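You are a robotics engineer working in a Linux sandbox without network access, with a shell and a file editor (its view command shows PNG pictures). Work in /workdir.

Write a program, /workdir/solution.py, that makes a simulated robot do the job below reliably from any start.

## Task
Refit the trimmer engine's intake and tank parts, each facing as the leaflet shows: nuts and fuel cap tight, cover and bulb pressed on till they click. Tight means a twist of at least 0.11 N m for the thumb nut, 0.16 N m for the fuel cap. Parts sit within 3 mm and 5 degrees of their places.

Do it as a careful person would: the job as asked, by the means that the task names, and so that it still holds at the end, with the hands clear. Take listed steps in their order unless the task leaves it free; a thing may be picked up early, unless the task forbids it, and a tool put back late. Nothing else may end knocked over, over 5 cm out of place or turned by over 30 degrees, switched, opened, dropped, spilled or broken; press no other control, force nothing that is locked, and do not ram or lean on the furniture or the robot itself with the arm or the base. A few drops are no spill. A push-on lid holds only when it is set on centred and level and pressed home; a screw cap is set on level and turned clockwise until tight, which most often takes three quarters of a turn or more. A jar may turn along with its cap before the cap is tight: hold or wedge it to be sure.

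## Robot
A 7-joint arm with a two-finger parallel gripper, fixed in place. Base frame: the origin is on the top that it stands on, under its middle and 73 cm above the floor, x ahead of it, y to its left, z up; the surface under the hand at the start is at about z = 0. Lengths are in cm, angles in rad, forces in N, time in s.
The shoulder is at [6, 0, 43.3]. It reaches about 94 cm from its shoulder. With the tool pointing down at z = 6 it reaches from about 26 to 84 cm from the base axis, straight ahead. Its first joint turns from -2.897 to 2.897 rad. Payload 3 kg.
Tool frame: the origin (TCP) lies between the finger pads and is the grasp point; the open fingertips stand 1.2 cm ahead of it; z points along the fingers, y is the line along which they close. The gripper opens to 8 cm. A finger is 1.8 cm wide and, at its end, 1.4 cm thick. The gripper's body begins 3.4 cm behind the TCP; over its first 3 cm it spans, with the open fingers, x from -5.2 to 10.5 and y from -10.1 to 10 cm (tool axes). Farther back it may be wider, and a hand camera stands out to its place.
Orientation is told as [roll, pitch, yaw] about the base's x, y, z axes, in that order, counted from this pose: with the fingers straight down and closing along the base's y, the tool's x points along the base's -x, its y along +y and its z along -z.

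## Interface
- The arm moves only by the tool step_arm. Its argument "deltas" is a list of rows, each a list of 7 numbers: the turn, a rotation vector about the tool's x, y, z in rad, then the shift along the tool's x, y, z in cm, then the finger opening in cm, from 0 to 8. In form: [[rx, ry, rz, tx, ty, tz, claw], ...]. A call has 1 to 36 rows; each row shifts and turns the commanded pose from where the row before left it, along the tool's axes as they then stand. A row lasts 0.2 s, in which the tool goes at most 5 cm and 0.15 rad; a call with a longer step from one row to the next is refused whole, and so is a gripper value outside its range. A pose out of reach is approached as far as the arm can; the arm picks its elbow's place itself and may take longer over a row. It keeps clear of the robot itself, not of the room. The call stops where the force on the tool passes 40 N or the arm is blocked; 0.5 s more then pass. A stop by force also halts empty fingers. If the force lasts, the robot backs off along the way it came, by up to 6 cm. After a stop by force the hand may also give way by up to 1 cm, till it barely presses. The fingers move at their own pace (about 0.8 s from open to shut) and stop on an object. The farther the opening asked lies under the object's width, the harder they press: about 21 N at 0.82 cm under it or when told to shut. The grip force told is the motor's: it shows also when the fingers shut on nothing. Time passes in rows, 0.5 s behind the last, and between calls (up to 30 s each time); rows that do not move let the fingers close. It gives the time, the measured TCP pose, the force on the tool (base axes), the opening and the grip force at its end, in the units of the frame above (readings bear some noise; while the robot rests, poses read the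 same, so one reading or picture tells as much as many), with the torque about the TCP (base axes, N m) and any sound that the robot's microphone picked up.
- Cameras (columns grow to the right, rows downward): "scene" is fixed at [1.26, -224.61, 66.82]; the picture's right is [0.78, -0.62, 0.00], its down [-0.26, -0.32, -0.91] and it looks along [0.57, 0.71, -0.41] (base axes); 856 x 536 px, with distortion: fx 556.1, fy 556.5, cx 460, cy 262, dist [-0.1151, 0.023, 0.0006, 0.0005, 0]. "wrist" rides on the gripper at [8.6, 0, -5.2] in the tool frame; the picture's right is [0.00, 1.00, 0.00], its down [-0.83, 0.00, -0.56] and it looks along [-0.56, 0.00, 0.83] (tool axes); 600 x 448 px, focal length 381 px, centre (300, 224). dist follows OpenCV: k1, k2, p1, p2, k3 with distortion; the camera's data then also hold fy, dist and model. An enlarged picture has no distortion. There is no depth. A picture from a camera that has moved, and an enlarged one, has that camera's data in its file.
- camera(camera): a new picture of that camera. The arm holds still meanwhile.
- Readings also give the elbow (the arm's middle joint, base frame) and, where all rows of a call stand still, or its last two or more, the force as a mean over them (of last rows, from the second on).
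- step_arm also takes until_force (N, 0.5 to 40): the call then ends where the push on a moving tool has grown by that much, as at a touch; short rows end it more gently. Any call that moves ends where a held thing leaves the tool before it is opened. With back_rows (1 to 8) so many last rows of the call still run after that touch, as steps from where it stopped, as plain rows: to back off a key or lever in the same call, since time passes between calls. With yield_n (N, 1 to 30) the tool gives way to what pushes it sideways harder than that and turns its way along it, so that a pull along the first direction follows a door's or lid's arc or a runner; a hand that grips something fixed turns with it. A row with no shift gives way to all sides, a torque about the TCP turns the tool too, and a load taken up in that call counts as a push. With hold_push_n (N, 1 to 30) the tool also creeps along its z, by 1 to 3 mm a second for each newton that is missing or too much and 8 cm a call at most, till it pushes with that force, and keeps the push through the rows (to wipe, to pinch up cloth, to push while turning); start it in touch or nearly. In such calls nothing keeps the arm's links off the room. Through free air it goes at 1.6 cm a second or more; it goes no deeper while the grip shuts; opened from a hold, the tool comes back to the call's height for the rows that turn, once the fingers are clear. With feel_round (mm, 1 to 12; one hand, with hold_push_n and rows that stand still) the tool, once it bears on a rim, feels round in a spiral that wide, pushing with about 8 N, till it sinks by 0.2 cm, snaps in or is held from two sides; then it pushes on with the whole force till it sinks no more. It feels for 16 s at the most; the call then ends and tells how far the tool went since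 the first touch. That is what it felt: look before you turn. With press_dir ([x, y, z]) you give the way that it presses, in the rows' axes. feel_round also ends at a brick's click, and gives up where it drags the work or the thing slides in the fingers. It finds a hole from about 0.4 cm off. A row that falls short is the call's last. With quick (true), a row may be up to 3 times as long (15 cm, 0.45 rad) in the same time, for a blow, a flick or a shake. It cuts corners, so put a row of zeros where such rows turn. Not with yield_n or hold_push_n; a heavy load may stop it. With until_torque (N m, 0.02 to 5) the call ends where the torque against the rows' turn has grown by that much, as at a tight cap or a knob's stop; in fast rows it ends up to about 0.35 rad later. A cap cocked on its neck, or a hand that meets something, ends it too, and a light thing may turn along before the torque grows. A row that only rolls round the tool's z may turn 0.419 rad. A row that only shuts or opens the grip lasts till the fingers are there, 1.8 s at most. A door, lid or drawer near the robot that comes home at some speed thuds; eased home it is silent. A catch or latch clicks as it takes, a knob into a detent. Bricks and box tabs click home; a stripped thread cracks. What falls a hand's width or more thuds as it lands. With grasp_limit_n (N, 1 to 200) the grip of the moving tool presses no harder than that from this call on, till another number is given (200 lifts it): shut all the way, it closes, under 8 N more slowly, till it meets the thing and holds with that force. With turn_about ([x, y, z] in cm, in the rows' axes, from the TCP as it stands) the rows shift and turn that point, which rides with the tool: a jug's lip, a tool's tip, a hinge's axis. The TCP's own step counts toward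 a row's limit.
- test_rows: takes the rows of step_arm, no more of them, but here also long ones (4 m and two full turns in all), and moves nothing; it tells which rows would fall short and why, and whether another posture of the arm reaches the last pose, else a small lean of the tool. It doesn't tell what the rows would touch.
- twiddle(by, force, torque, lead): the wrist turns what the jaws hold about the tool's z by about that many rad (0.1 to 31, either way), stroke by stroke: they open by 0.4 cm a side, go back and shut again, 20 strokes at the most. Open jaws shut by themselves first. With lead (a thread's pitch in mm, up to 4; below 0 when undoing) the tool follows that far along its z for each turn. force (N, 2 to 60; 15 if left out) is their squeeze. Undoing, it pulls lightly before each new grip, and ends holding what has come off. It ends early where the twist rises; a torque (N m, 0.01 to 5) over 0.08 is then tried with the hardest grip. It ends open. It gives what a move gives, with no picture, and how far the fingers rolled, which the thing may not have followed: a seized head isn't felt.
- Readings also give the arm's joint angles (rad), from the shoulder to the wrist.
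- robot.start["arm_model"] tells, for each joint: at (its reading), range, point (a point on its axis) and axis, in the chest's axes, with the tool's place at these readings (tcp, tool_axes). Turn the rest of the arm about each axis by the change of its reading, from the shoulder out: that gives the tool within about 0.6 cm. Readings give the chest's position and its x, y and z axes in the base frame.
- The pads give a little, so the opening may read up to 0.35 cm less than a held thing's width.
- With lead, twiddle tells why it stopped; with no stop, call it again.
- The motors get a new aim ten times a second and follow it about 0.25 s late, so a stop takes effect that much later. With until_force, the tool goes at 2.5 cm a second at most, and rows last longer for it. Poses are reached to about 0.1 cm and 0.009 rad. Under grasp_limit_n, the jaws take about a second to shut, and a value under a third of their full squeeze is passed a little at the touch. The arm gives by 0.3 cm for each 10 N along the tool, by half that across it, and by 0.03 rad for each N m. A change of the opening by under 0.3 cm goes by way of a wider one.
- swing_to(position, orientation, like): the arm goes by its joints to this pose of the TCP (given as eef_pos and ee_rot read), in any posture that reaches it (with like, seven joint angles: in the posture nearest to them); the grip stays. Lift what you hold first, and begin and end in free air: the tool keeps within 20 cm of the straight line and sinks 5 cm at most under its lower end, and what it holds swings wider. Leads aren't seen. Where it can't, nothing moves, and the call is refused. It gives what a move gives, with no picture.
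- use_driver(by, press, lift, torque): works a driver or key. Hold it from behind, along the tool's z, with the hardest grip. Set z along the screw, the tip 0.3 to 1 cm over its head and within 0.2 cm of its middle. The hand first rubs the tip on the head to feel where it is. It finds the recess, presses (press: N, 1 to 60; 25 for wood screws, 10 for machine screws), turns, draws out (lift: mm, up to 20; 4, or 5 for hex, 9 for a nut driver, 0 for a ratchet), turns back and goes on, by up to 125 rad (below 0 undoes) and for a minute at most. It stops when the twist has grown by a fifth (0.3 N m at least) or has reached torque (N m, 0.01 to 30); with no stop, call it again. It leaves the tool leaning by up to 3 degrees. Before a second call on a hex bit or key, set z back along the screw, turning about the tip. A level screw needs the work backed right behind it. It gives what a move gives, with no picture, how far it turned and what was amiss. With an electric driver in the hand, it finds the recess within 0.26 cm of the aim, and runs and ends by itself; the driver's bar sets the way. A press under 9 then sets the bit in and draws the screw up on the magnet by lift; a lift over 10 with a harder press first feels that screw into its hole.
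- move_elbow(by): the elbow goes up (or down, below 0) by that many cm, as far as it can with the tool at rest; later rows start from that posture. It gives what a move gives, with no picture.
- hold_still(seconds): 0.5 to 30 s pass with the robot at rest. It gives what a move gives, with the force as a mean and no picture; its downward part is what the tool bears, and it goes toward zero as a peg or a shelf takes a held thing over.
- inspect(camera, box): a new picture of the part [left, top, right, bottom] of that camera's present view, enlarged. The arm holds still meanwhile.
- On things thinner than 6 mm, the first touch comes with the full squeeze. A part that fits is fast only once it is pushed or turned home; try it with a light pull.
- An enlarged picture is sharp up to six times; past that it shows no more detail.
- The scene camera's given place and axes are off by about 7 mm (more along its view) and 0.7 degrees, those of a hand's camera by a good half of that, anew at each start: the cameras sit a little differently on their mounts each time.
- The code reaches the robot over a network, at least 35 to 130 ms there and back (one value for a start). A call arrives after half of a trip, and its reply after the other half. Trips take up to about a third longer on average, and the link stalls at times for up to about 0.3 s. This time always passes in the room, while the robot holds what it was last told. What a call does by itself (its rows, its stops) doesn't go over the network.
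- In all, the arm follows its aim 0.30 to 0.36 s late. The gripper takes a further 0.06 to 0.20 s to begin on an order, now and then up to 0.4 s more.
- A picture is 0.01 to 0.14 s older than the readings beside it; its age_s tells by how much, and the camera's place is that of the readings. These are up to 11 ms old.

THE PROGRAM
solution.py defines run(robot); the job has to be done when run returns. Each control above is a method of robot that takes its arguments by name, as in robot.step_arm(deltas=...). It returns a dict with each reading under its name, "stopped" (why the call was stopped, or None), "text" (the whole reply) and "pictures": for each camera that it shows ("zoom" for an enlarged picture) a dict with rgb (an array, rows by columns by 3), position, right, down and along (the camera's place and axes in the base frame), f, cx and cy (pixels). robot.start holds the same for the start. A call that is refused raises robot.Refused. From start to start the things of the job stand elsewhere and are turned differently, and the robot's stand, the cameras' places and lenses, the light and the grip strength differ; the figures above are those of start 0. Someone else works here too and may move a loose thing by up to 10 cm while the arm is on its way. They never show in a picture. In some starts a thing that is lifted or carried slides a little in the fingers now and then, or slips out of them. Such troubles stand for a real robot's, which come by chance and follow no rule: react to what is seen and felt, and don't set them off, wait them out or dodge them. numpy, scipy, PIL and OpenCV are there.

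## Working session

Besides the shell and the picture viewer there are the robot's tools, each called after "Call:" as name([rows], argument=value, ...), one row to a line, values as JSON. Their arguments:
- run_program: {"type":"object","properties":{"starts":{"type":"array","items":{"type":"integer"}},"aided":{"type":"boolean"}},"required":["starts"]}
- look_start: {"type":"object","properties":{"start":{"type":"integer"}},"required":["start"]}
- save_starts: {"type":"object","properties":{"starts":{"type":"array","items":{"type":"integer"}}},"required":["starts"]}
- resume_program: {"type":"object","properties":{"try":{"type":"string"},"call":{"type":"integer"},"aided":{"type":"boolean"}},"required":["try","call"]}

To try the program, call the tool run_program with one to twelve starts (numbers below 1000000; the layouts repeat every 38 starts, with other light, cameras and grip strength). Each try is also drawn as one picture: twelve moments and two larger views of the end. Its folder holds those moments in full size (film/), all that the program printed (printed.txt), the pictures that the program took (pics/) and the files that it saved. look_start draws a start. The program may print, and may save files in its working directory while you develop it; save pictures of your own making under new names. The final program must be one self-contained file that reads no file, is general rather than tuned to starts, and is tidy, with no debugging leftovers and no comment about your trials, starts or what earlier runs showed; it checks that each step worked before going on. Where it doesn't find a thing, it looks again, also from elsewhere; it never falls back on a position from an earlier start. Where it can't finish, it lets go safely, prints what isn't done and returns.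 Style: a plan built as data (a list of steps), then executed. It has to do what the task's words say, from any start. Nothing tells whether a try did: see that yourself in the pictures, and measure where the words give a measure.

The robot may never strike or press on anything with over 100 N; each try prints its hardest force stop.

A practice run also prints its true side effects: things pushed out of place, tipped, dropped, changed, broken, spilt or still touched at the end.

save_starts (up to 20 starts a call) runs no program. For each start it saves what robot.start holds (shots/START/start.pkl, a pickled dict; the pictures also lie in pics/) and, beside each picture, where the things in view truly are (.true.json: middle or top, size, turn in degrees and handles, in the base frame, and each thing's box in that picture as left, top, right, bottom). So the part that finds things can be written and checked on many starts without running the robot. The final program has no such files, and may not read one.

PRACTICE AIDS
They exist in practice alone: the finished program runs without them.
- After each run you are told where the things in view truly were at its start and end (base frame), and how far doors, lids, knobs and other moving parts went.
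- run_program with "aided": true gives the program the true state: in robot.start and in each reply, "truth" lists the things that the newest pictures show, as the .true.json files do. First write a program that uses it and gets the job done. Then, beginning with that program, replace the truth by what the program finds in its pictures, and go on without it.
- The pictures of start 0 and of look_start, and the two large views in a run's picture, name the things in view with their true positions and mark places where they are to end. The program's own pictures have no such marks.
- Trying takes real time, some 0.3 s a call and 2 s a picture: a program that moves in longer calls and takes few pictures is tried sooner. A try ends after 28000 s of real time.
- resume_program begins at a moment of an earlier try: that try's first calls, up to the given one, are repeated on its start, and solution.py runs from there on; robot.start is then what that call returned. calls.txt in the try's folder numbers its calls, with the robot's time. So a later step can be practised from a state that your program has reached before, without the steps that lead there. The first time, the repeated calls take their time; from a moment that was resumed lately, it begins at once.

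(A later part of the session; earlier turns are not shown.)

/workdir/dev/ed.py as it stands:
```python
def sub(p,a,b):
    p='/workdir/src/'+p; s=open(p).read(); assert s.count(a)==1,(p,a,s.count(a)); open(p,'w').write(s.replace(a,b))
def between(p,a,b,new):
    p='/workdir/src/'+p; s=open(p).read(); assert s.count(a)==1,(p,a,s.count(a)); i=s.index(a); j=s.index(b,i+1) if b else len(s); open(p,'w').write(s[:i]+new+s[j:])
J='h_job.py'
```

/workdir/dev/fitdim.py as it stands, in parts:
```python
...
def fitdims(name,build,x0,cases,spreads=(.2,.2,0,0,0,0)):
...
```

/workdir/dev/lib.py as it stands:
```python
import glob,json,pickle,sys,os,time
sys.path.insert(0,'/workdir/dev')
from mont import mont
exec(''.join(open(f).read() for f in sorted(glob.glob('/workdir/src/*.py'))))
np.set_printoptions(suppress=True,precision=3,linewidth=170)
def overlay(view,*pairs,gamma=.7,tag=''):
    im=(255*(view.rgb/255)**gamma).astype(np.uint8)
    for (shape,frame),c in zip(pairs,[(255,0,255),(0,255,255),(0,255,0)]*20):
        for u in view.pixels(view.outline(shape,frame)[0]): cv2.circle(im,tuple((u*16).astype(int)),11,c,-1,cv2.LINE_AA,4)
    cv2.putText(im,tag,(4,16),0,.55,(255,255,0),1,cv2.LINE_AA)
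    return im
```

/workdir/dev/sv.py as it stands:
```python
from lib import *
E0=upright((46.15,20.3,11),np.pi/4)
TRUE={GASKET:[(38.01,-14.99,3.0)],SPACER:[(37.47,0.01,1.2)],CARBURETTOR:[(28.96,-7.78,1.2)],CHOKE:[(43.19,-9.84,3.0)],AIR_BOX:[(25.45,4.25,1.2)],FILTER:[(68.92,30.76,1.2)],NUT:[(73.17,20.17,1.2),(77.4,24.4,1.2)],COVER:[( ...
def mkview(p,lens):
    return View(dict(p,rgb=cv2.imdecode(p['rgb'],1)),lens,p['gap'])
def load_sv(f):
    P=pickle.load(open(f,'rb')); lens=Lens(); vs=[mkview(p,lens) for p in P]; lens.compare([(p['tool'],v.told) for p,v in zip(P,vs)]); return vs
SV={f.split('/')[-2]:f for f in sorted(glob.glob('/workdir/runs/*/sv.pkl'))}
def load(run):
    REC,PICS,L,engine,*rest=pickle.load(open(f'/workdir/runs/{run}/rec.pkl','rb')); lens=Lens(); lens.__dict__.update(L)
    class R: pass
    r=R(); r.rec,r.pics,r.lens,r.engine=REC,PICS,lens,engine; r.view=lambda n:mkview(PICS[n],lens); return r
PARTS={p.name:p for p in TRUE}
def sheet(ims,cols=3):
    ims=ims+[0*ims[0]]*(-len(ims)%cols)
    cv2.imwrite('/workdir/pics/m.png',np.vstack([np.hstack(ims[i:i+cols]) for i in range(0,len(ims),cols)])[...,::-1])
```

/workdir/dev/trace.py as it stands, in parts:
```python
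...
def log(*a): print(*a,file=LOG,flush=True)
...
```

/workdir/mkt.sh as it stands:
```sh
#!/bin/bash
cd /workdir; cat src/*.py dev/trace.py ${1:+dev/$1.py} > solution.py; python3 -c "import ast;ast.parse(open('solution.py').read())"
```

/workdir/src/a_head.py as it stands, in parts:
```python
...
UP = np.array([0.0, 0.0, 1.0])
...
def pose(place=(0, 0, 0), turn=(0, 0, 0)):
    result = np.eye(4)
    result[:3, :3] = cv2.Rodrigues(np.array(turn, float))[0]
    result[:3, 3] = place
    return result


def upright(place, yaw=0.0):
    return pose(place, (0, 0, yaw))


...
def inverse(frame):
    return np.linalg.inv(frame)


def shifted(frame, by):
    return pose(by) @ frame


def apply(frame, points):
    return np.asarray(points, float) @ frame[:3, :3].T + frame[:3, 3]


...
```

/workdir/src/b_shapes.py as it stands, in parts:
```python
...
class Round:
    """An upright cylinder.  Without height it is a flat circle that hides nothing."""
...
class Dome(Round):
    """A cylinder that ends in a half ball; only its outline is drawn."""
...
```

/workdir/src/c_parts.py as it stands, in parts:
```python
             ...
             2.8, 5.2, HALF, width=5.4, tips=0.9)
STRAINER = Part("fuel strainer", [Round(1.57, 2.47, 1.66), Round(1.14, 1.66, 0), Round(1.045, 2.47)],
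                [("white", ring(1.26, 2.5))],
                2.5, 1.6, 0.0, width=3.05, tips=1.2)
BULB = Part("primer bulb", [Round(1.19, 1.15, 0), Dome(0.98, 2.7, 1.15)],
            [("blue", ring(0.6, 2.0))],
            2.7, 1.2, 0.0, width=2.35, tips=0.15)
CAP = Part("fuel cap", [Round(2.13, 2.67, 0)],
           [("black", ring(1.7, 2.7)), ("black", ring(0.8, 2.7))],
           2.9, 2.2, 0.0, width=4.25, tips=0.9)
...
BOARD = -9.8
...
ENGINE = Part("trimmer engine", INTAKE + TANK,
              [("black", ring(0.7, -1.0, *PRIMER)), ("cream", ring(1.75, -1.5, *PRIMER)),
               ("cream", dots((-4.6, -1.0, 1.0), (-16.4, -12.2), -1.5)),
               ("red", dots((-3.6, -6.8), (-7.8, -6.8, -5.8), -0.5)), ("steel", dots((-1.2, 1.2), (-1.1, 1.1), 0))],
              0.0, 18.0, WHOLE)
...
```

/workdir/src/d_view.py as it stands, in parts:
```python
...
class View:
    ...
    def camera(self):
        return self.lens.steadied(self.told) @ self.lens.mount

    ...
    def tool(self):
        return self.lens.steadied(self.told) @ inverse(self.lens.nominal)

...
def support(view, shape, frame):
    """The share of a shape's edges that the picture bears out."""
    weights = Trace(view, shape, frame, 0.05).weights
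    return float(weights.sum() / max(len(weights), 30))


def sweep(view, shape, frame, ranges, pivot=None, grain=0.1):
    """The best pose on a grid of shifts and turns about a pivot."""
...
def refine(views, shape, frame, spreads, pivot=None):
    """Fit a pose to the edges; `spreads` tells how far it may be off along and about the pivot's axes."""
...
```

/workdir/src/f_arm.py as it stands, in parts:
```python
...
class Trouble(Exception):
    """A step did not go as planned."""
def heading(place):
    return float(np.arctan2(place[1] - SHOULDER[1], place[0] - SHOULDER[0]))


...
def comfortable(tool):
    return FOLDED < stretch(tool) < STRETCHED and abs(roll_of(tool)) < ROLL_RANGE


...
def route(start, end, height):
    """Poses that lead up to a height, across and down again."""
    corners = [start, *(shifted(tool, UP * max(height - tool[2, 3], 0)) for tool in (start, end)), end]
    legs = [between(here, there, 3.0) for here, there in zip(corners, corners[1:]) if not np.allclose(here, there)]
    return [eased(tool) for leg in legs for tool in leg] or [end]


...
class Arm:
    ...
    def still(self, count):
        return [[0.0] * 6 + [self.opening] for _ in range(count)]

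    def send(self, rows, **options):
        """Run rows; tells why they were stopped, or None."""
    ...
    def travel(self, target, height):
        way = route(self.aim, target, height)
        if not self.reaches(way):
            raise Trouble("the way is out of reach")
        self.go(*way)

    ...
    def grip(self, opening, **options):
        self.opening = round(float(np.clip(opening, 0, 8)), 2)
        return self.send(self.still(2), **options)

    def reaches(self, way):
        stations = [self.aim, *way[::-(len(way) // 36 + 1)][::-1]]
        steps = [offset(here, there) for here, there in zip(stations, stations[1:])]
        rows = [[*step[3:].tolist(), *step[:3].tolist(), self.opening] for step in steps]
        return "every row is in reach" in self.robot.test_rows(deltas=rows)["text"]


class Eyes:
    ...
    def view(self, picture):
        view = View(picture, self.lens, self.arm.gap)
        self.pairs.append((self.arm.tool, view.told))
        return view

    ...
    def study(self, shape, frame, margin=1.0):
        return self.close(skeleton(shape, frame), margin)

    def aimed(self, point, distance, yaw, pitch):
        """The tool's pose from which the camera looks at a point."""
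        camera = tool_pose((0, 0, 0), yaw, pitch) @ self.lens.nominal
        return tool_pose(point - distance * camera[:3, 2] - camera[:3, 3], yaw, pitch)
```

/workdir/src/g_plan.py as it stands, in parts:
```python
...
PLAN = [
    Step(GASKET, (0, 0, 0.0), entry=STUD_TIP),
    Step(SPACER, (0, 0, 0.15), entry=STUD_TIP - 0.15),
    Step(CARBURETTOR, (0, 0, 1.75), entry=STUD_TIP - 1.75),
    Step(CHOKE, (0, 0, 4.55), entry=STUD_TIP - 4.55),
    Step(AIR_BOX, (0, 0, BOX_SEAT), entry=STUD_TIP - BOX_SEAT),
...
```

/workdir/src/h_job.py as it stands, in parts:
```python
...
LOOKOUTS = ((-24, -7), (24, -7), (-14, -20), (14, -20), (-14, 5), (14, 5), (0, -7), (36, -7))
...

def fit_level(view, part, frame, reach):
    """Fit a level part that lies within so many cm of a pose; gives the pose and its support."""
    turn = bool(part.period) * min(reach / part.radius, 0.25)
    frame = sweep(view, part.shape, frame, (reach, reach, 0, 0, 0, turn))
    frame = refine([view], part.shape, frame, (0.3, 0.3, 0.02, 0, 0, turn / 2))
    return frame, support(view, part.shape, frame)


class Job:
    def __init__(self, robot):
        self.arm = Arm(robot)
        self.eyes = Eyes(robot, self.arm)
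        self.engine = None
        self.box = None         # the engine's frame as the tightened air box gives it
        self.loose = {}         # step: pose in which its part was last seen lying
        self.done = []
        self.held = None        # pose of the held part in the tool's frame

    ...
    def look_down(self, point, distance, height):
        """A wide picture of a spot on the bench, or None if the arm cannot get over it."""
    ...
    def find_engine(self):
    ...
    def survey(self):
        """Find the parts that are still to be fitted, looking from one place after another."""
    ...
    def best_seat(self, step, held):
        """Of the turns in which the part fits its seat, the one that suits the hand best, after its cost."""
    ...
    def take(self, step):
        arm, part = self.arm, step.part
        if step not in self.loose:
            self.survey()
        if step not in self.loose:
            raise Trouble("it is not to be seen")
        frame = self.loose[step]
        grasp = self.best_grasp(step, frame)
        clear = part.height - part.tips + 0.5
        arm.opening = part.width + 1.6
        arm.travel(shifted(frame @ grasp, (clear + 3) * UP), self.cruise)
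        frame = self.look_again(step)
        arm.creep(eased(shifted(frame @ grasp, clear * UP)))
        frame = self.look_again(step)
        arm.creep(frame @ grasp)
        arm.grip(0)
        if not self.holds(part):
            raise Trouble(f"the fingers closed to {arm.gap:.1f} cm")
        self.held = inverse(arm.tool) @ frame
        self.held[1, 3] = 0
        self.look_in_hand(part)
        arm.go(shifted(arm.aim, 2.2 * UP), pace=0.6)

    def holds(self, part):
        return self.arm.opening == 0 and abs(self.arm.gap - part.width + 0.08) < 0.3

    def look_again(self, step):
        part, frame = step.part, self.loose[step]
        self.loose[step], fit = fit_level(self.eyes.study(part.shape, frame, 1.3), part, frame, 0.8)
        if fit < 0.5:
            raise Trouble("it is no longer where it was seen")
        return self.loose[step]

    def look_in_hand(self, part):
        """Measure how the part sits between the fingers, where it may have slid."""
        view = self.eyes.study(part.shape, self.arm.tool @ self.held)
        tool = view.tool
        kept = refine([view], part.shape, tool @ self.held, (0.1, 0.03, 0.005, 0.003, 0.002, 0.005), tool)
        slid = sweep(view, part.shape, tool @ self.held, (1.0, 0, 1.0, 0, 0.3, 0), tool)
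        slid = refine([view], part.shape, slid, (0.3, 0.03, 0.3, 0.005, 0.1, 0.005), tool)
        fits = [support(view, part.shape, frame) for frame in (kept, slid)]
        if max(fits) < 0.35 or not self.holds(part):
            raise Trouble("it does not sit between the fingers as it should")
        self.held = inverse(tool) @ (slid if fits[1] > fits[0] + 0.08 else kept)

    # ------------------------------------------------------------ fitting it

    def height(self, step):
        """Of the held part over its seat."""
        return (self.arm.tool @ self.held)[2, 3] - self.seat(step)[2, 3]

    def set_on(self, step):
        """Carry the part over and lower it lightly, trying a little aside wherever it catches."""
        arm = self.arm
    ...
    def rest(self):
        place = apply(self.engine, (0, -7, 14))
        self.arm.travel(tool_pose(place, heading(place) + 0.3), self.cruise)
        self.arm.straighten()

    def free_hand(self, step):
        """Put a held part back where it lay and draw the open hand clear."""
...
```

View /workdir/pics/m.png

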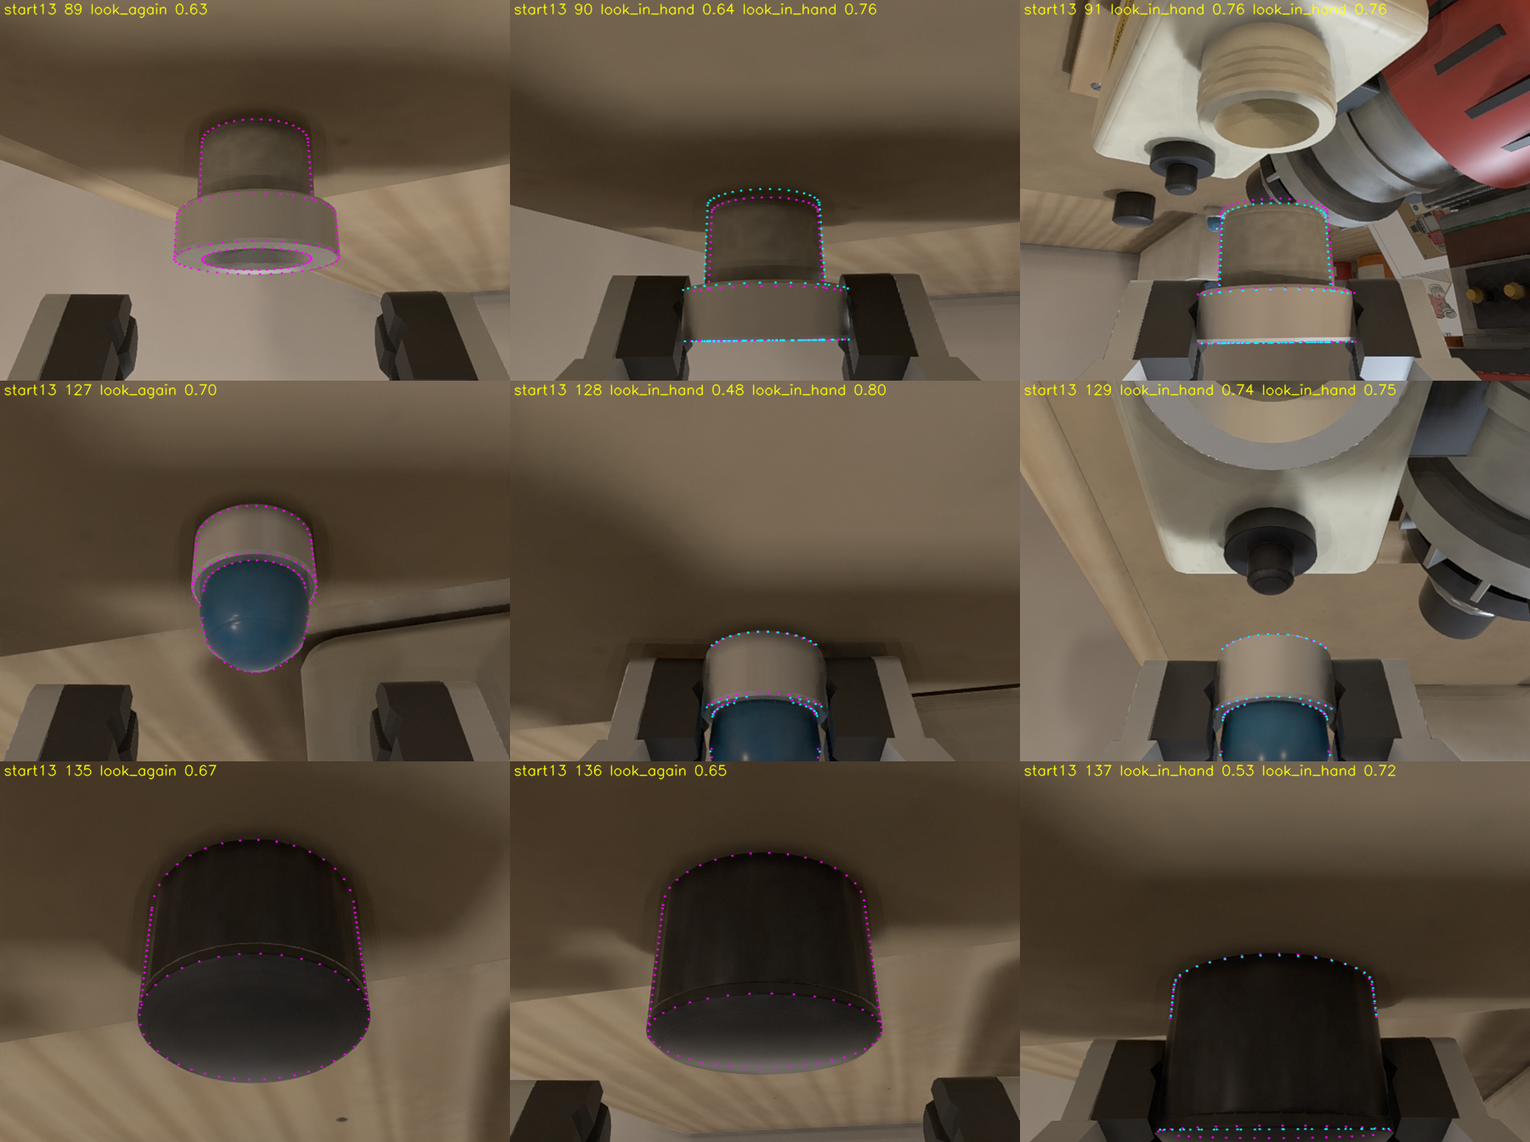

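```bash
cd /workdir/dev; grep -H -E "DID look_in_hand|STEP" ../runs/026_*/log.txt | python3 -c "
import sys,re
for l in sys.stdin:
    if 'STEP' in l: name=l.split('STEP')[1].strip(); k=0; continue
    m=re.search(r'\[(.*)\]',l); v=[float(x) for x in m.group(1).split()]; k+=1
    if (max(map(abs,v[:3]))>.1 or abs(v[4])>.03) and (k>1 or name[:4] not in 'fuel prim'): print(l[12:19],name,k,v)
"; cat > t8.py <<'EOF'
from fitdim import *
runs=['026_start%d'%s for s in (3,7,10,11,12,13,15)]; R=[load(r) for r in runs]
def cs(part):
    C=[]
    for r in R:
        p=np.array(TRUE[part][0])+r.engine[:3,3]-E0[:3,3]
        xs=[x for x in r.rec if x[1]==part.name and x[0] in('spot','look_again') and x[3]>.4 and np.linalg.norm(x[4][:3,3]-p)<.4]
        C+=[[r.view(x[2]),upright(p,np.pi/4)] for x in [xs[0]]+[x for x in xs if x[0]=='look_again'][:2]]
    return C
Z=(0,)*6
fitdims('strainer',lambda a,b,c,d,e,x,y:[Round(a,b,c,x,y),Round(d,c,0,x,y),Round(e,b,None,x,y)],(1.57,2.47,1.66,1.14,1.045,0,0),cs(STRAINER),Z)
fitdims('cap',lambda a,b,c,d,x,y:[Round(a,b,0,x,y),Round(c,d,None,x,y)],(2.13,2.45,2.1,2.67,0,0),cs(CAP),Z)
fitdims('bulb',lambda a,b,c,d,x,y:[Round(a,b,0,x,y),Dome(c,d,b,x,y)],(1.19,1.15,.98,2.7,0,0),cs(BULB),Z)
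EOF
python3 t8.py; python3 - <<'EOF'
import json,glob
seen={}
for f in glob.glob('/workdir/shots/*/pics/*wrist.true.json')[:12]:
    d=json.load(open(f)); d=d if isinstance(d,list) else d.get('things',d)
    for t in d: seen[t['name']]=t.get('size')
print(seen)
EOF
```

```text
start11 fuel strainer 2 [-0.093, -0.014, 0.098, 0.001, 0.084, -0.0]
start11 fuel cap 2 [0.224, -0.004, -0.201, -0.001, -0.084, 0.0]
start13 intake gasket 2 [0.04, -0.007, 0.15, -0.0, 0.005, -0.002]
start13 air filter 1 [0.026, -0.007, -0.139, 0.003, -0.02, -0.003]
start13 fuel strainer 19 [-0.22, -0.019, 0.122, 0.001, -0.001, -0.001]
start3/ fuel cap 2 [0.098, -0.001, -0.115, 0.0, -0.017, -0.0]
start7/ fuel cap 2 [0.005, -0.011, 0.112, 0.001, 0.002, -0.0]
start9/ intake gasket 2 [-0.004, -0.0, 0.233, -0.001, 0.006, -0.001]
start9/ fuel strainer 4 [0.328, 0.009, 0.144, -0.001, 0.006, 0.0]
start9/ fuel strainer 17 [-0.186, 0.001, 0.142, -0.0, 0.015, 0.0]
strainer [ 1.551  2.514  1.659  1.165  1.042 -0.009 -0.024] [0.78 0.65 0.56 0.55 0.63 0.65 0.64 0.66 0.71 0.75 0.65 0.69 0.45 0.6  0.72 0.73 0.59 0.66 0.77 0.64 0.67]
cap [ 2.151  2.502  2.152  2.686 -0.005  0.005] [0.68 0.64 0.6  0.55 0.68 0.64 0.67 0.67 0.58 0.63 0.64 0.62 0.53 0.66 0.63 0.69 0.57 0.58 0.6  0.62 0.63]
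bulb [ 1.19   1.246  0.98   2.721 -0.019 -0.004] [0.72 0.75 0.75 0.46 0.78 0.72 0.64 0.75 0.78 0.78 0.8  0.79 0.5  0.77 0.76 0.72 0.7  0.57 0.72 0.76 0.73]
{'intake gasket': [5.6, 3.2, 0.2], 'spacer block': [5.6, 3.2, 1.6], 'carburettor': [5.4, 5.7, 2.8], 'choke plate': [8.4, 3.4, 1.5], 'air box': [8.8, 5.4, 1.4], 'air filter': [7.5, 4.1, 2.0], 'fuel strainer': [3.1, 3.0, 2.5], 'thumb nut': [1.6, 1.5, 1.8], 'filter cover': [8.8, 5.4, 2.8], 'fuel cap': [4.3, 4.3, 2.9], 'primer bulb': [2.4, 2.3, 2.7], 'trimmer engine': [26.0, 26.5, 16.6], 'brown work board': [76.0, 34.0, 3.0], 'leaflet': [42.0, 19.3, 26.5]}
```

```bash
cd /workdir/dev; python3 - <<'EOF'
from ed import *
sub('c_parts.py','[Round(1.57, 2.47, 1.66), Round(1.14, 1.66, 0), Round(1.045, 2.47)]','[Round(1.55, 2.5, 1.67), Round(1.16, 1.67, 0), Round(1.04, 2.5)]')
sub('c_parts.py','[Round(1.19, 1.15, 0), Dome(0.98, 2.7, 1.15)]','[Round(1.19, 1.22, 0), Dome(0.98, 2.71, 1.22)]')
sub('c_parts.py','[Round(2.13, 2.67, 0)]','[Round(2.15, 2.68, 0)]')
sub(J,'''class Job:
''','''def likeliest(view, part, fitted, expected, level, plumb):
    """Slide a fitted pose along the line of sight, which one picture tells poorly, to where it surprises least.

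    `level` and `plumb` tell how far the part may be from where it is expected, sideways and in height.
    """
    here, there = (apply(frame, part.height / 2 * UP) for frame in (fitted, expected))
    sight = here - view.camera[:3, 3]
    shifts = np.linspace(-1.5, 1.5, 601)[:, None] * sight / np.linalg.norm(sight)
    misses = here + shifts - there
    surprise = (3 * np.log1p((misses[:, :2] ** 2).sum(1) / (3 * level ** 2)) + (misses[:, 2] / plumb) ** 2 +
                (shifts ** 2).sum(1) * (part.radius / 0.04) ** 2 / (sight @ sight))
    return shifted(fitted, shifts[surprise.argmin()])


class Job:
''')
EOF
cat > t9.py <<'EOF'
from sv import *
from collections import defaultdict
D=defaultdict(list)
for s in (3,7,10,11,12,13,15):
    r=load(f'026_start{s}')
    for part in [p for p in TRUE if p is not ENGINE]:
        p=np.array(TRUE[part][-1])+r.engine[:3,3]-E0[:3,3]
        xs=[x for x in r.rec if x[1]==part.name and x[3]>.4 and np.linalg.norm(x[4][:3,3]-p)<.45]
        sp=[x for x in xs if x[0]=='spot'][0]; la=[x for x in xs if x[0]=='look_again'][:2]
        if len(la)<2: continue
        f,s0=fit_level(r.view(sp[2]),part,sp[4],.3); row=[*(f[:2,3]-p[:2])]; S=[s0]
        for x in la:
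            v=r.view(x[2]); g=sweep(v,part.shape,f,(.8,.8,0,0,0,.1*bool(part.period))); g=refine([v],part.shape,g,(.3,.3,.1,0,0,.1*bool(part.period))); S.append(support(v,part.shape,g))
            e=f.copy(); e[2,3]=p[2]; f=likeliest(v,part,g,e,.06,.03)
        row+=[*(f[:3,3]-p)]
        v=r.view(la[1][2]+1); tool=v.tool; h=inverse(tool)@f; h[1,3]=0
        g=refine([v],part.shape,tool@h,(.1,.03,.1,.003,.002,.005),tool); S.append(support(v,part.shape,g)); f=likeliest(v,part,g,f,.06,.03)
        D[part.name].append(row+[*(g[:3,3]-p),*(f[:3,3]-p)]+S)
for k,a in D.items(): a=np.array(a); print(k[:8],(a.mean(0)[:11]*100).round().astype(int),(a.std(0)[:11]*100).round().astype(int),a.min(0)[11:].round(2))
EOF
python3 t9.py; grep -h -A40 "no longer" ../runs/026_start{7,9,12}/log.txt | grep -E "SEE spot (thumb|air box).* 0\.[5-9]. \[" | cut -c1-90
```

```text
intake g [ 3  1  2  2  0 -1  4  1  0  5  1] [2 3 1 2 1 3 1 1 2 2 0] [0.82 0.87 0.89 0.85]
spacer b [ 1  1 -1  0  0  0  1 -2 -1  0 -1] [2 2 2 1 0 3 2 1 3 2 0] [0.81 0.9  0.89 0.87]
carburet [ 2  0  1  1  0  0 -1  0  0  0  0] [2 1 1 2 1 2 3 1 2 3 1] [0.71 0.85 0.83 0.79]
choke pl [1 2 1 3 0 1 3 0 1 3 0] [2 3 3 1 0 5 4 1 5 5 1] [0.84 0.86 0.87 0.82]
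air box [-1  1 -1  2  0 -4  2  3 -2  3  1] [2 1 1 1 0 3 2 1 3 2 0] [0.67 0.76 0.76 0.8 ]
air filt [-1  1 -1  0  0 -3  3  3  0  5  1] [1 1 2 2 0 5 3 3 4 4 1] [0.8  0.92 0.91 0.81]
thumb nu [ 0  0  3  1  0  3  4 -1  1  3  0] [1 2 1 1 1 3 3 1 3 3 1] [0.75 0.77 0.73 0.8 ]
filter c [ 0  1  0 -1  0  0  3 -2 -2  2 -1] [1 1 1 2 0 3 3 1 3 3 0] [0.78 0.78 0.78 0.73]
fuel str [ 0 -1  2 -1  1 -2 -3  1  2 -2  0] [2 2 2 1 1 3 4 2 3 4 2] [0.77 0.66 0.68 0.65]
fuel cap [-4 -1  1  0  1 -3  1  4  1  4  3] [2 2 1 1 1 2 5 1 3 4 1] [0.73 0.76 0.7  0.67]
primer b [-3  0  2 -1  0  3  3  1  3  3  2] [2 2 1 1 0 2 3 2 3 3 1] [0.76 0.78 0.79 0.75]
SEE spot thumb nut pic 75 0.79 [73.047 25.368  1.152] yaw -0.0 tilt 0.0
SEE spot thumb nut pic 76 0.77 [77.443 24.408  1.152] yaw 0.0 tilt 0.0
SEE spot air box pic 74 0.73 [37.02   1.678  1.129] yaw 45.4 tilt 0.0
SEE spot thumb nut pic 80 0.72 [73.19  20.13   1.117] yaw 0.0 tilt 0.0
SEE spot thumb nut pic 81 0.77 [77.422 24.369  1.117] yaw 0.0 tilt 0.0
SEE spot thumb nut pic 72 0.75 [75.156 26.573  1.168] yaw -0.0 tilt 0.0
SEE spot thumb nut pic 73 0.77 [77.457 24.446  1.168] yaw -0.0 tilt 0.0
```

```bash
cd /workdir/dev; python3 - <<'EOF'
from ed import *
between(J,'    def look_again(self, step):','    # ------------------------------------------------------------ fitting it','''    def look_again(self, step):
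        part, frame = step.part, self.loose[step]
        view = self.eyes.study(part.shape, frame, 1.3)
        fitted, fit = fit_level(view, part, frame, 0.8, 0.1)
        if fit < 0.45:
            raise Trouble("it is no longer where it was seen")
        self.loose[step] = likeliest(view, part, fitted, frame, 0.06, 0.03)
        return self.loose[step]

    def look_in_hand(self, part, lifted=True):
        """Measure how the part sits between the fingers, where it may have slid."""
        view = self.eyes.study(part.shape, self.arm.tool @ self.held)
        tool = view.tool
        before = tool @ self.held
        kept = refine([view], part.shape, before, (0.1, 0.03, 0.1, 0.003, 0.002, 0.005), tool)
        slid = sweep(view, part.shape, before, (1.0, 0, 1.0, 0, 0.3, 0), tool)
        slid = refine([view], part.shape, slid, (0.3, 0.03, 0.3, 0.005, 0.1, 0.005), tool)
        fits = [support(view, part.shape, frame) for frame in (kept, slid)]
        if max(fits) < 0.35 or not self.holds(part):
            raise Trouble("it does not sit between the fingers as it should")
        fitted = slid if fits[1] > fits[0] + 0.1 else kept
        self.held = inverse(tool) @ likeliest(view, part, fitted, before, 0.06, 0.1 if lifted else 0.03)

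''')
sub(J,'''        self.look_in_hand(part)
        arm.go''','''        self.look_in_hand(part, lifted=False)
        arm.go''')
sub(J,'def fit_level(view, part, frame, reach):','def fit_level(view, part, frame, reach, plumb=0.02):')
sub(J,'(0.3, 0.3, 0.02, 0, 0, turn / 2)','(0.3, 0.3, plumb, 0, 0, turn / 2)')
EOF
cat > drops.py <<'EOF'
def _run(robot):
    job=Job(robot); job.find_engine(); job.box=job.engine; arm,eyes=job.arm,job.eyes
    rng=np.random.default_rng(int(abs(robot.start['eef_pos'][0]*1000)))
    def tour():
        vs=[job.look_down(apply(job.engine,(*spot,BOARD)),42,job.cruise) for spot in LOOKOUTS]; return [v and v.number for v in vs]
    OUT=[]; job.survey(); before=tour()
    for k in rng.permutation(12)[:9]:
        step=PLAN[k]; part=step.part
        try:
            job.rest(); job.take(step)
            way=route(arm.aim,job.best_seat(step,job.held)[1]@pose(UP*(step.entry+2))@inverse(job.held),job.cruise)
            rows=arm.rows(way,3.5); n=int(rng.integers(len(rows)//3,len(rows)))
            arm.send(rows[:n]+arm.still(1)); at=arm.tool@job.held; arm.grip(8); job.held=None; job.rest()
        except Trouble as t:
            job.free_hand(step); job.survey(); before=tour(); continue
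        del job.loose[step]
        after=tour(); T=[]
        for spot in ((0,-7),(24,-7),(-24,-7),(-14,-20),(14,5)):
            job.look_down(apply(job.engine,(*spot,BOARD)),42,job.cruise)
            T=[t for t in robot.camera(camera='wrist')['truth'] if t['name']==part.name and not any(np.linalg.norm(np.array(t['centre'][:2])-c)<.4 for c in [f[:2,3] for f in job.loose.values()]+[o['truth']['centre'][:2] for o in OUT if o['truth'] and o['truth']['name']==part.name])]
            if T: break
        close=[]
        if T:
            c=np.array(T[0]['centre'])+rng.normal(0,.4,3)
            for turn,lean in ((0,.6),(-1.2,.15),(0.1,.15),(1.6,.15),(3,.15)):
                tool=eyes.aimed(c,34,heading(c)+turn,lean)
                if comfortable(tool) and arm.reaches(route(arm.aim,tool,job.cruise)):
                    arm.travel(tool,job.cruise); close.append(eyes.close(c[None],part.radius+2).number)
        log('DROP',part.name,n,len(rows),at[:3,3],T)
        OUT.append(dict(k=k,before=before,after=after,truth=T[0] if T else None,close=close,loose={PLAN.index(s):f for s,f in job.loose.items()})); before=after
        pickle.dump(OUT,open('drops.pkl','wb'))
EOF
cd ..; ./mkt.sh drops
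```

```text
(no output)
```

Call:
run_program(starts=[3,4,5,10,11,15], aided=true)

```text
start 3: the program ran to its end; ended at 772 s after 775 calls; force stops 0; side effects: none; picture: runs/027_start3/film.png
truly, at the start (base frame, cm): intake gasket middle [38.0, -15.0, 3.1], turned 45.0 degrees; spacer block middle [37.5, 0.0, 2.0], turned 45.0 degrees; carburettor middle [29.2, -7.9, 2.6], turned 45.0 degrees; choke plate middle [44.2, -8.8, 3.8], turned 45.0 degrees; air box middle [25.5, 4.2, 1.9], turned 45.0 degrees; air filter middle [68.9, 30.8, 2.2], turned 45.0 degrees; fuel strainer middle [83.4, 30.4, 2.5], turned 45.0 degrees; thumb nut middle [73.2, 20.2, 2.1], turned 45.0 degrees; thumb nut middle [77.4, 24.4, 2.1], turned 45.0 degrees; filter cover middle [61.5, 38.9, 2.6], turned 45.0 degrees; fuel cap middle [77.8, 38.2, 2.7], turned 45.0 degrees; primer bulb middle [71.1, 44.9, 2.6], turned 45.0 degrees; trimmer engine middle [50.4, 16.8, 9.5], turned 45.0 degrees
truly, at the end (base frame, cm): intake gasket middle [35.9, -12.5, 1.3], turned 32.0 degrees; spacer block middle [42.3, 2.0, 2.0], turned 47.0 degrees; carburettor middle [34.7, -5.8, 2.6], turned 34.0 degrees; choke plate middle [36.0, -12.2, 1.5], turned -156.0 degrees; air box middle [36.6, 18.4, 3.1], turned 34.0 degrees; air filter middle [68.9, 30.8, 2.2], turned 45.0 degrees; fuel strainer middle [76.5, 24.8, 2.5], turned -3.0 degrees; filter cover middle [60.2, 38.6, 2.6], turned 46.0 degrees; fuel cap middle [77.8, 38.2, 2.7], turned 45.0 degrees; trimmer engine middle [50.4, 16.8, 9.5], turned 45.0 degrees; brown work board middle [50.9, 15.6, 1.5], turned 45.0 degrees; leaflet middle [31.7, 41.2, 13.3], turned 43.0 degrees

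start 4: the program ran to its end; ended at 775 s after 774 calls; force stops 0; side effects: none; picture: runs/027_start4/film.png
truly, at the start (base frame, cm): intake gasket middle [38.0, -15.0, 3.1], turned 45.0 degrees; spacer block middle [37.5, 0.0, 2.0], turned 45.0 degrees; carburettor middle [29.2, -7.9, 2.6], turned 45.0 degrees; choke plate middle [44.2, -8.8, 3.8], turned 45.0 degrees; air box middle [25.5, 4.2, 1.9], turned 45.0 degrees; air filter middle [68.9, 30.8, 2.2], turned 45.0 degrees; fuel strainer middle [83.4, 30.4, 2.5], turned 45.0 degrees; thumb nut middle [73.2, 20.2, 2.1], turned 45.0 degrees; thumb nut middle [77.4, 24.4, 2.1], turned 45.0 degrees; filter cover middle [61.5, 38.9, 2.6], turned 45.0 degrees; fuel cap middle [77.8, 38.2, 2.7], turned 45.0 degrees; primer bulb middle [71.1, 44.9, 2.6], turned 45.0 degrees; trimmer engine middle [50.4, 16.8, 9.5], turned 45.0 degrees; brown work board middle [50.9, 15.6, 1.5], turned 45.0 degrees; leaflet middle [26.4, 37.6, 13.3], turned 54.0 degrees
truly, at the end (base frame, cm): intake gasket middle [41.3, -12.8, 3.1], turned 45.0 degrees; spacer block middle [36.4, 0.4, 2.0], turned 41.0 degrees; carburettor middle [37.8, -3.0, 3.3], turned 40.0 degrees; choke plate middle [39.8, 3.8, 2.9], turned -128.0 degrees; air box middle [34.3, 24.5, 2.0], turned 87.0 degrees; air filter middle [55.9, 32.4, 3.0], turned -26.0 degrees; fuel strainer middle [83.4, 30.4, 2.5], turned 45.0 degrees; thumb nut middle [73.2, 20.2, 2.1], turned 45.0 degrees; thumb nut middle [77.4, 24.4, 2.1], turned 45.0 degrees; filter cover middle [57.9, 36.9, 4.0], turned 36.0 degrees; fuel cap middle [74.0, 36.2, 2.7], turned 51.0 degrees; primer bulb middle [73.9, 32.6, 2.3], turned -39.0 degrees; trimmer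 engine middle [50.4, 16.8, 9.5], turned 45.0 degrees; brown work board middle [50.9, 15.6, 1.5], turned 45.0 degrees; washing basket middle [78.1, 67.5, 4.3], turned 45.0 degrees; blue t-shirt middle [79.1, 69.7, 4.8], its own corners (two of the hem, then the upper outer ends) [[71.9, 75.8, 0.8], [81.2, 70.3, 0.6], [64.3, 66.3, 1.6], [78.5, 78.8, 0.5]], the middle of its top edge [84.7, 59.6, 0.9], 12% lying open

start 5: the program ran to its end; ended at 775 s after 736 calls; force stops 0; side effects: none; picture: runs/027_start5/film.png
truly, at the start (base frame, cm): intake gasket middle [38.0, -15.0, 3.1], turned 45.0 degrees; spacer block middle [37.5, 0.0, 2.0], turned 45.0 degrees; carburettor middle [29.2, -7.9, 2.6], turned 45.0 degrees; choke plate middle [44.2, -8.8, 3.8], turned 45.0 degrees; air box middle [25.5, 4.2, 1.9], turned 45.0 degrees; air filter middle [68.9, 30.8, 2.2], turned 45.0 degrees; fuel strainer middle [83.4, 30.4, 2.5], turned 45.0 degrees; thumb nut middle [73.2, 20.2, 2.1], turned 45.0 degrees; thumb nut middle [77.4, 24.4, 2.1], turned 45.0 degrees; filter cover middle [61.5, 38.9, 2.6], turned 45.0 degrees; fuel cap middle [77.8, 38.2, 2.7], turned 45.0 degrees; primer bulb middle [71.1, 44.9, 2.6], turned 45.0 degrees; leaflet middle [24.0, 41.0, 13.3], turned 20.0 degrees; trimmer engine middle [50.4, 16.8, 9.5], turned 45.0 degrees; brown work board middle [50.9, 15.6, 1.5], turned 45.0 degrees
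truly, at the end (base frame, cm): intake gasket middle [43.0, 6.7, 2.5], turned 45.0 degrees; spacer block middle [37.5, 0.0, 2.0], turned 45.0 degrees; carburettor middle [43.4, -0.3, 2.6], turned 45.0 degrees; choke plate middle [34.4, 12.3, 2.1], turned -168.0 degrees; air box middle [34.7, 9.6, 3.2], turned 38.0 degrees; air filter middle [56.1, 33.5, 2.2], turned -48.0 degrees; fuel strainer middle [60.8, 5.5, 2.6], turned 32.0 degrees; thumb nut middle [64.6, 20.6, 3.3], turned 45.0 degrees; thumb nut middle [77.4, 24.4, 2.1], turned 45.0 degrees; filter cover middle [59.5, 31.3, 4.0], turned 36.0 degrees; fuel cap middle [77.8, 38.2, 2.7], turned 45.0 degrees; primer bulb middle [58.8, 12.8, 11.5], turned -131.0 degrees; trimmer engine middle [50.4, 16.8, 9.5], turned 45.0 degrees; brown work board middle [50.9, 15.6, 1.5], turned 45.0 degrees
truly, parts that move: white mailer left front ear turns from 90 (shut) to 0 (open) degrees: -0 at the start, -0 to -0 on the way, -0 at the end

start 10: the program ran to its end; ended at 783 s after 750 calls; force stops 0; side effects: none; picture: runs/027_start10/film.png
truly, at the start (base frame, cm): intake gasket middle [38.0, -15.0, 3.1], turned 45.0 degrees; spacer block middle [37.5, 0.0, 2.0], turned 45.0 degrees; carburettor middle [29.2, -8.0, 2.6], turned 45.0 degrees; choke plate middle [44.2, -8.8, 3.8], turned 45.0 degrees; air box middle [25.5, 4.2, 1.9], turned 45.0 degrees; air filter middle [68.9, 30.8, 2.2], turned 45.0 degrees; fuel strainer middle [83.4, 30.4, 2.5], turned 45.0 degrees; thumb nut middle [73.2, 20.2, 2.1], turned 45.0 degrees; filter cover middle [61.5, 38.9, 2.6], turned 45.0 degrees; fuel cap middle [77.8, 38.2, 2.7], turned 45.0 degrees; primer bulb middle [71.1,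 44.9, 2.6], turned 45.0 degrees
truly, at the end (base frame, cm): intake gasket middle [42.9, 3.6, 2.0], turned 45.0 degrees; spacer block middle [37.5, 0.0, 2.0], turned 45.0 degrees; carburettor middle [43.5, -4.1, 2.6], turned 45.0 degrees; choke plate middle [44.8, -0.2, 4.3], turned 41.0 degrees; air box middle [34.6, 24.5, 2.1], turned 119.0 degrees; air filter middle [69.0, 30.8, 2.2], turned 46.0 degrees; fuel strainer middle [57.2, 10.6, 10.7], turned -152.0 degrees; thumb nut middle [50.6, 19.6, 10.2], turned 50.0 degrees; filter cover middle [61.5, 38.9, 2.6], turned 45.0 degrees; fuel cap middle [77.8, 38.2, 2.7], turned 45.0 degrees; primer bulb middle [70.2, 32.3, 3.8], turned 74.0 degrees; trimmer engine middle [50.4, 16.8, 9.5], turned 45.0 degrees; brown work board middle [50.9, 15.6, 1.5], turned 45.0 degrees
truly, parts that move: white mailer left front ear turns from 90 (shut) to 0 (open) degrees: -0 at the start, -0 to -0 on the way, -0 at the end; white mailer front wall turns from 90 (shut) to 0 (open) degrees: 0 at the start, 0 to 0 on the way, 0 at the end

start 11: the program ran to its end; ended at 780 s after 734 calls; force stops 0; side effects: none; picture: runs/027_start11/film.png
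truly, at the start (base frame, cm): intake gasket middle [38.0, -15.0, 3.1], turned 45.0 degrees; spacer block middle [37.5, 0.0, 2.0], turned 45.0 degrees; carburettor middle [29.2, -8.0, 2.6], turned 45.0 degrees; choke plate middle [44.2, -8.8, 3.8], turned 45.0 degrees; air box middle [25.5, 4.2, 1.9], turned 45.0 degrees; air filter middle [68.9, 30.8, 2.2], turned 45.0 degrees; fuel strainer middle [83.4, 30.4, 2.5], turned 45.0 degrees; thumb nut middle [73.2, 20.2, 2.1], turned 45.0 degrees; thumb nut middle [77.4, 24.4, 2.1], turned 45.0 degrees; filter cover middle [61.5, 38.9, 2.6], turned 45.0 degrees; fuel cap middle [77.8, 38.2, 2.7], turned 45.0 degrees; primer bulb middle [71.1, 44.9, 2.6], turned 45.0 degrees; trimmer engine middle [50.4, 16.8, 9.5], turned 45.0 degrees; brown work board middle [50.9, 15.6, 1.5], turned 45.0 degrees
truly, at the end (base frame, cm): intake gasket middle [46.2, 20.3, 11.1], turned 45.0 degrees; spacer block middle [43.3, 0.0, 2.0], turned 45.0 degrees; carburettor middle [38.2, -11.6, 3.7], turned -146.0 degrees; choke plate middle [43.7, -5.5, 2.0], turned 36.0 degrees; air box middle [25.5, 4.2, 1.9], turned 45.0 degrees; air filter middle [66.4, 29.6, 2.2], turned 45.0 degrees; fuel strainer middle [62.1, 4.8, 2.5], turned 113.0 degrees; filter cover middle [61.5, 38.9, 2.6], turned 45.0 degrees; fuel cap middle [77.8, 38.2, 2.7], turned 45.0 degrees; trimmer engine middle [50.4, 16.8, 9.5], turned 45.0 degrees; brown work board middle [50.9, 15.6, 1.5], turned 45.0 degrees

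start 15: the program ran to its end; ended at 767 s after 775 calls; force stops 0; side effects: engine nut1 on the floor; picture: runs/027_start15/film.png
truly, at the start (base frame, cm): intake gasket middle [38.0, -15.0, 3.1], turned 45.0 degrees; spacer block middle [37.5, 0.0, 2.0], turned 45.0 degrees; carburettor middle [29.2, -8.0, 2.6], turned 45.0 degrees; choke plate middle [44.2, -8.8, 3.8], turned 45.0 degrees; air box middle [25.5, 4.2, 1.9], turned 45.0 degrees; air filter middle [68.9, 30.8, 2.2], turned 45.0 degrees; fuel strainer middle [83.4, 30.4, 2.5], turned 45.0 degrees; thumb nut middle [73.2, 20.2, 2.1], turned 45.0 degrees; filter cover middle [61.5, 38.9, 2.6], turned 45.0 degrees; fuel cap middle [77.8, 38.2, 2.7], turned 45.0 degrees; primer bulb middle [71.1, 44.9, 2.6], turned 45.0 degrees; trimmer engine middle [50.4, 16.8, 9.5], turned 45.0 degrees; brown work board middle [50.9, 15.6, 1.5], turned 45.0 degrees
truly, at the end (base frame, cm): spacer block middle [42.1, 4.7, 2.9], turned 45.0 degrees; carburettor middle [32.2, 22.4, 2.4], turned -9.0 degrees; choke plate middle [44.2, -8.8, 3.8], turned 45.0 degrees; air box middle [35.3, 10.6, 2.7], turned 45.0 degrees; air filter middle [46.3, 20.3, 12.0], turned 47.0 degrees; fuel strainer middle [83.4, 30.4, 2.5], turned 45.0 degrees; thumb nut middle [77.4, 24.4, 2.1], turned 45.0 degrees; filter cover middle [58.6, 34.9, 2.6], turned 46.0 degrees; fuel cap middle [72.9, 40.7, 2.7], turned 54.0 degrees; primer bulb middle [71.1, 44.9, 2.6], turned 45.0 degrees; trimmer engine middle [50.4, 16.8, 9.5], turned 45.0 degrees; brown work board middle [50.9, 15.6, 1.5], turned 45.0 degrees; leaflet middle [32.4, 41.5, 13.3], turned 47.0 degrees
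truly, parts that move: white mailer left front ear turns from 90 (shut) to 0 (open) degrees: -0 at the start, -0 to -0 on the way, -0 at the end; white mailer left inner wall turns from 90 (shut) to 0 (open) degrees: -0 at the start, -0 to -0 on the way, -0 at the end; white mailer front wall turns from 90 (shut) to 0 (open) degrees: 0 at the start, 0 to 0 on the way, 0 at the end
```

```bash
cd /workdir; grep -H -E "DROP" runs/027_*/log.txt | sed -E "s/runs.027_//; s/.log.txt:DROP//; s/'name': '[a-z ]*', 'centre': //; s/'size': [^]]*\], //; s/[',]//g; s/foot_top_z: //" | cut -c1-150
```

```text
start10 primer bulb 22 34 [63.002 23.77  21.951] [{[70.9 33.0 4.0] yaw: 52.0 tilt: 128 [1.8 6.1]}]
start10 intake gasket 13 21 [43.284  3.952 23.069] [{[42.9 3.6 2.0] yaw: 45.0 tilt: 16 [1.2 2.9]}]
start10 fuel strainer 32 38 [57.218 10.565 20.774] [{[57.2 10.6 10.7] yaw: -152.0 tilt: 0 [9.4 11.9]}]
start10 thumb nut 17 20 [50.263 20.012 21.499] [{[50.6 19.6 10.2] yaw: 50.0 tilt: 48 [9.0 11.4]}]
start10 air filter 6 17 [69.305 31.234 18.831] [{[69.0 30.8 2.2] yaw: 46.0 tilt: 0 [1.2 3.2]}]
start10 carburettor 13 24 [43.33  -3.881 21.342] [{[43.5 -4.1 2.6] yaw: 45.0 tilt: 0 [1.2 4.0]}]
start10 air box 15 18 [41.543 16.841 21.813] [{[34.6 24.5 2.1] yaw: 119.0 tilt: 162 [-0.1 4.3]}]
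start10 thumb nut 7 17 [73.184 20.147 21.458] [{[73.2 20.1 2.1] yaw: 45.0 tilt: 0 [1.2 3.0]}]
start10 choke plate 9 19 [44.061 -1.577 22.669] [{[44.8 -0.2 4.3] yaw: 41.0 tilt: 24 [2.1 6.5]}]
start11 air filter 8 17 [66.462 29.56  21.406] [{[66.5 29.5 2.2] yaw: 45.0 tilt: 0 [1.2 3.2]}]
start11 choke plate 7 18 [43.491 -7.101 22.639] [{[43.7 -5.5 2.0] yaw: 36.0 tilt: 0 [1.2 2.7]}]
start11 primer bulb 31 36 [59.242 14.013 21.983] [{[84.7 40.0 1.4] yaw: 119.0 tilt: 0 [0.0 2.7]}]
start11 thumb nut 11 17 [61.839 20.879 21.498] [{[61.8 20.9 3.3] yaw: 45.0 tilt: 0 [2.4 4.2]}]
start11 fuel strainer 33 38 [56.255  9.767 20.786] [{[62.1 4.8 2.5] yaw: 113.0 tilt: 180 [1.2 3.7]}]
start11 thumb nut 15 20 [55.546 20.678 21.419] [{[70.8 26.6 2.1] yaw: 154.0 tilt: 180 [1.2 3.0]}]
start11 intake gasket 19 21 [46.134 20.284 22.931] [{[46.2 20.3 11.1] yaw: 45.0 tilt: 0 [11.0 11.2]}]
start11 spacer block 7 16 [43.328 -0.016 21.871] [{[43.3 0.0 2.0] yaw: 45.0 tilt: 0 [1.2 2.8]}]
start11 carburettor 9 25 [ 40.749 -11.659  18.268] [{[38.2 -11.6 3.7] yaw: -146.0 tilt: 129 [0.6 6.8]}]
start15 carburettor 22 25 [42.917 15.368 21.314] [{[32.2 22.3 2.4] yaw: -9.0 tilt: 157 [-0.4 5.3]}]
start15 thumb nut 12 17 [58.868 20.994 21.445] [{[141.7 -63.7 -72.1] yaw: -19.0 tilt: 0 [-73.0 -71.2]}]
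start15 air box 11 18 [35.439 10.731 21.961] [{[35.3 10.6 2.7] yaw: 45.0 tilt: 11 [1.2 4.3]}]
start15 intake gasket 14 21 [42.945  6.651 22.997] [{[42.9 6.6 2.5] yaw: 45.0 tilt: 0 [2.4 2.6]}]
start15 spacer block 9 16 [43.038  5.587 21.912] [{[42.1 4.7 2.9] yaw: 45.0 tilt: 20 [1.2 4.6]}]
start15 air filter 16 17 [46.232 20.356 21.583] [{[46.3 20.3 12.0] yaw: 47.0 tilt: 0 [11.0 13.0]}]
start15 filter cover 10 17 [56.385 32.606 21.456] [{[58.6 34.9 2.6] yaw: 46.0 tilt: 0 [1.2 4.0]}]
start3 carburettor 8 25 [ 39.52  -11.306  15.197] [{[34.7 -5.8 2.6] yaw: 34.0 tilt: 180 [1.2 4.0]}]
start3 spacer block 8 16 [43.157  2.846 21.969] [{[42.3 2.0 2.0] yaw: 47.0 tilt: 0 [1.2 2.8]}]
start3 thumb nut 13 20 [61.136 21.706 21.318] [{[61.1 21.7 3.3] yaw: 45.0 tilt: 0 [2.4 4.2]}]
start3 thumb nut 10 17 [64.727 20.677 21.46 ] [{[68.3 21.8 2.0] yaw: -135.0 tilt: 90 [1.0 3.0]}]
start3 filter cover 6 17 [61.545 38.856 18.867] [{[60.2 38.6 2.6] yaw: 46.0 tilt: 0 [1.2 4.0]}]
start3 fuel strainer 13 38 [76.494 24.798 20.753] [{[76.5 24.8 2.5] yaw: -3.0 tilt: 0 [1.2 3.7]}]
start3 primer bulb 17 23 [60.847 18.091 22.059] [{[60.8 18.1 3.8] yaw: 18.0 tilt: 0 [2.4 5.1]}]
start3 air box 14 18 [39.317 15.16  21.932] [{[36.6 18.4 3.1] yaw: 34.0 tilt: 180 [2.4 3.8]}]
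start4 air filter 11 17 [58.998 26.069 21.646] [{[56.1 32.3 3.0] yaw: -20.0 tilt: 167 [1.2 4.7]}]
start4 air box 15 18 [41.486 16.628 21.932] [{[34.3 24.5 2.0] yaw: 87.0 tilt: 163 [-0.1 4.2]}]
start4 fuel cap 9 22 [72.626 31.104 21.022] [{[74.0 36.1 2.7] yaw: 51.0 tilt: 0 [1.2 4.1]}]
start4 choke plate 13 19 [45.088  9.462 22.922] [{[40.0 3.5 2.9] yaw: -124.0 tilt: 170 [1.4 4.4]}]
start4 primer bulb 22 34 [63.129 23.785 22.022] [{[73.9 32.6 2.3] yaw: -39.0 tilt: 104 [0.5 4.0]}]
start4 carburettor 12 25 [42.539 -7.641 21.002] [{[37.8 -3.0 3.3] yaw: 40.0 tilt: 155 [0.8 5.8]}]
start4 intake gasket 7 21 [ 41.004 -13.036  23.129] [{[41.3 -12.8 3.1] yaw: 45.0 tilt: 0 [3.0 3.2]}]
start4 filter cover 9 17 [58.329 34.776 21.355] [{[57.9 36.9 4.0] yaw: 36.0 tilt: 17 [1.2 6.9]}]
start5 fuel strainer 31 38 [58.255 11.024 20.779] [{[60.8 5.5 2.6] yaw: 32.0 tilt: 77 [0.9 4.3]}]
start5 primer bulb 31 34 [58.878 12.74  19.718] [{[58.8 12.8 11.5] yaw: -131.0 tilt: 0 [10.1 12.8]}]
start5 choke plate 14 18 [45.379 12.083 22.875] [{[34.5 12.3 2.1] yaw: -168.0 tilt: 178 [1.2 3.0]}]
start5 carburettor 16 25 [43.179 -0.172 21.285] [{[43.4 -0.3 2.6] yaw: 45.0 tilt: 0 [1.2 4.0]}]
start5 air filter 11 17 [59.06  25.894 21.524] [{[55.9 33.2 2.2] yaw: -49.0 tilt: 180 [1.2 3.2]}]
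start5 intake gasket 14 21 [43.057  6.683 23.095] [{[43.0 6.7 2.5] yaw: 45.0 tilt: 0 [2.4 2.6]}]
start5 filter cover 10 17 [56.412 32.822 21.467] [{[59.5 31.3 4.0] yaw: 36.0 tilt: 19 [1.2 6.8]}]
start5 air box 12 18 [34.868 11.552 21.878] [{[34.7 9.6 3.2] yaw: 38.0 tilt: 17 [1.2 5.3]}]
start5 thumb nut 10 17 [64.64  20.651 21.512] [{[64.6 20.6 3.3] yaw: 45.0 tilt: 0 [2.4 4.2]}]
```

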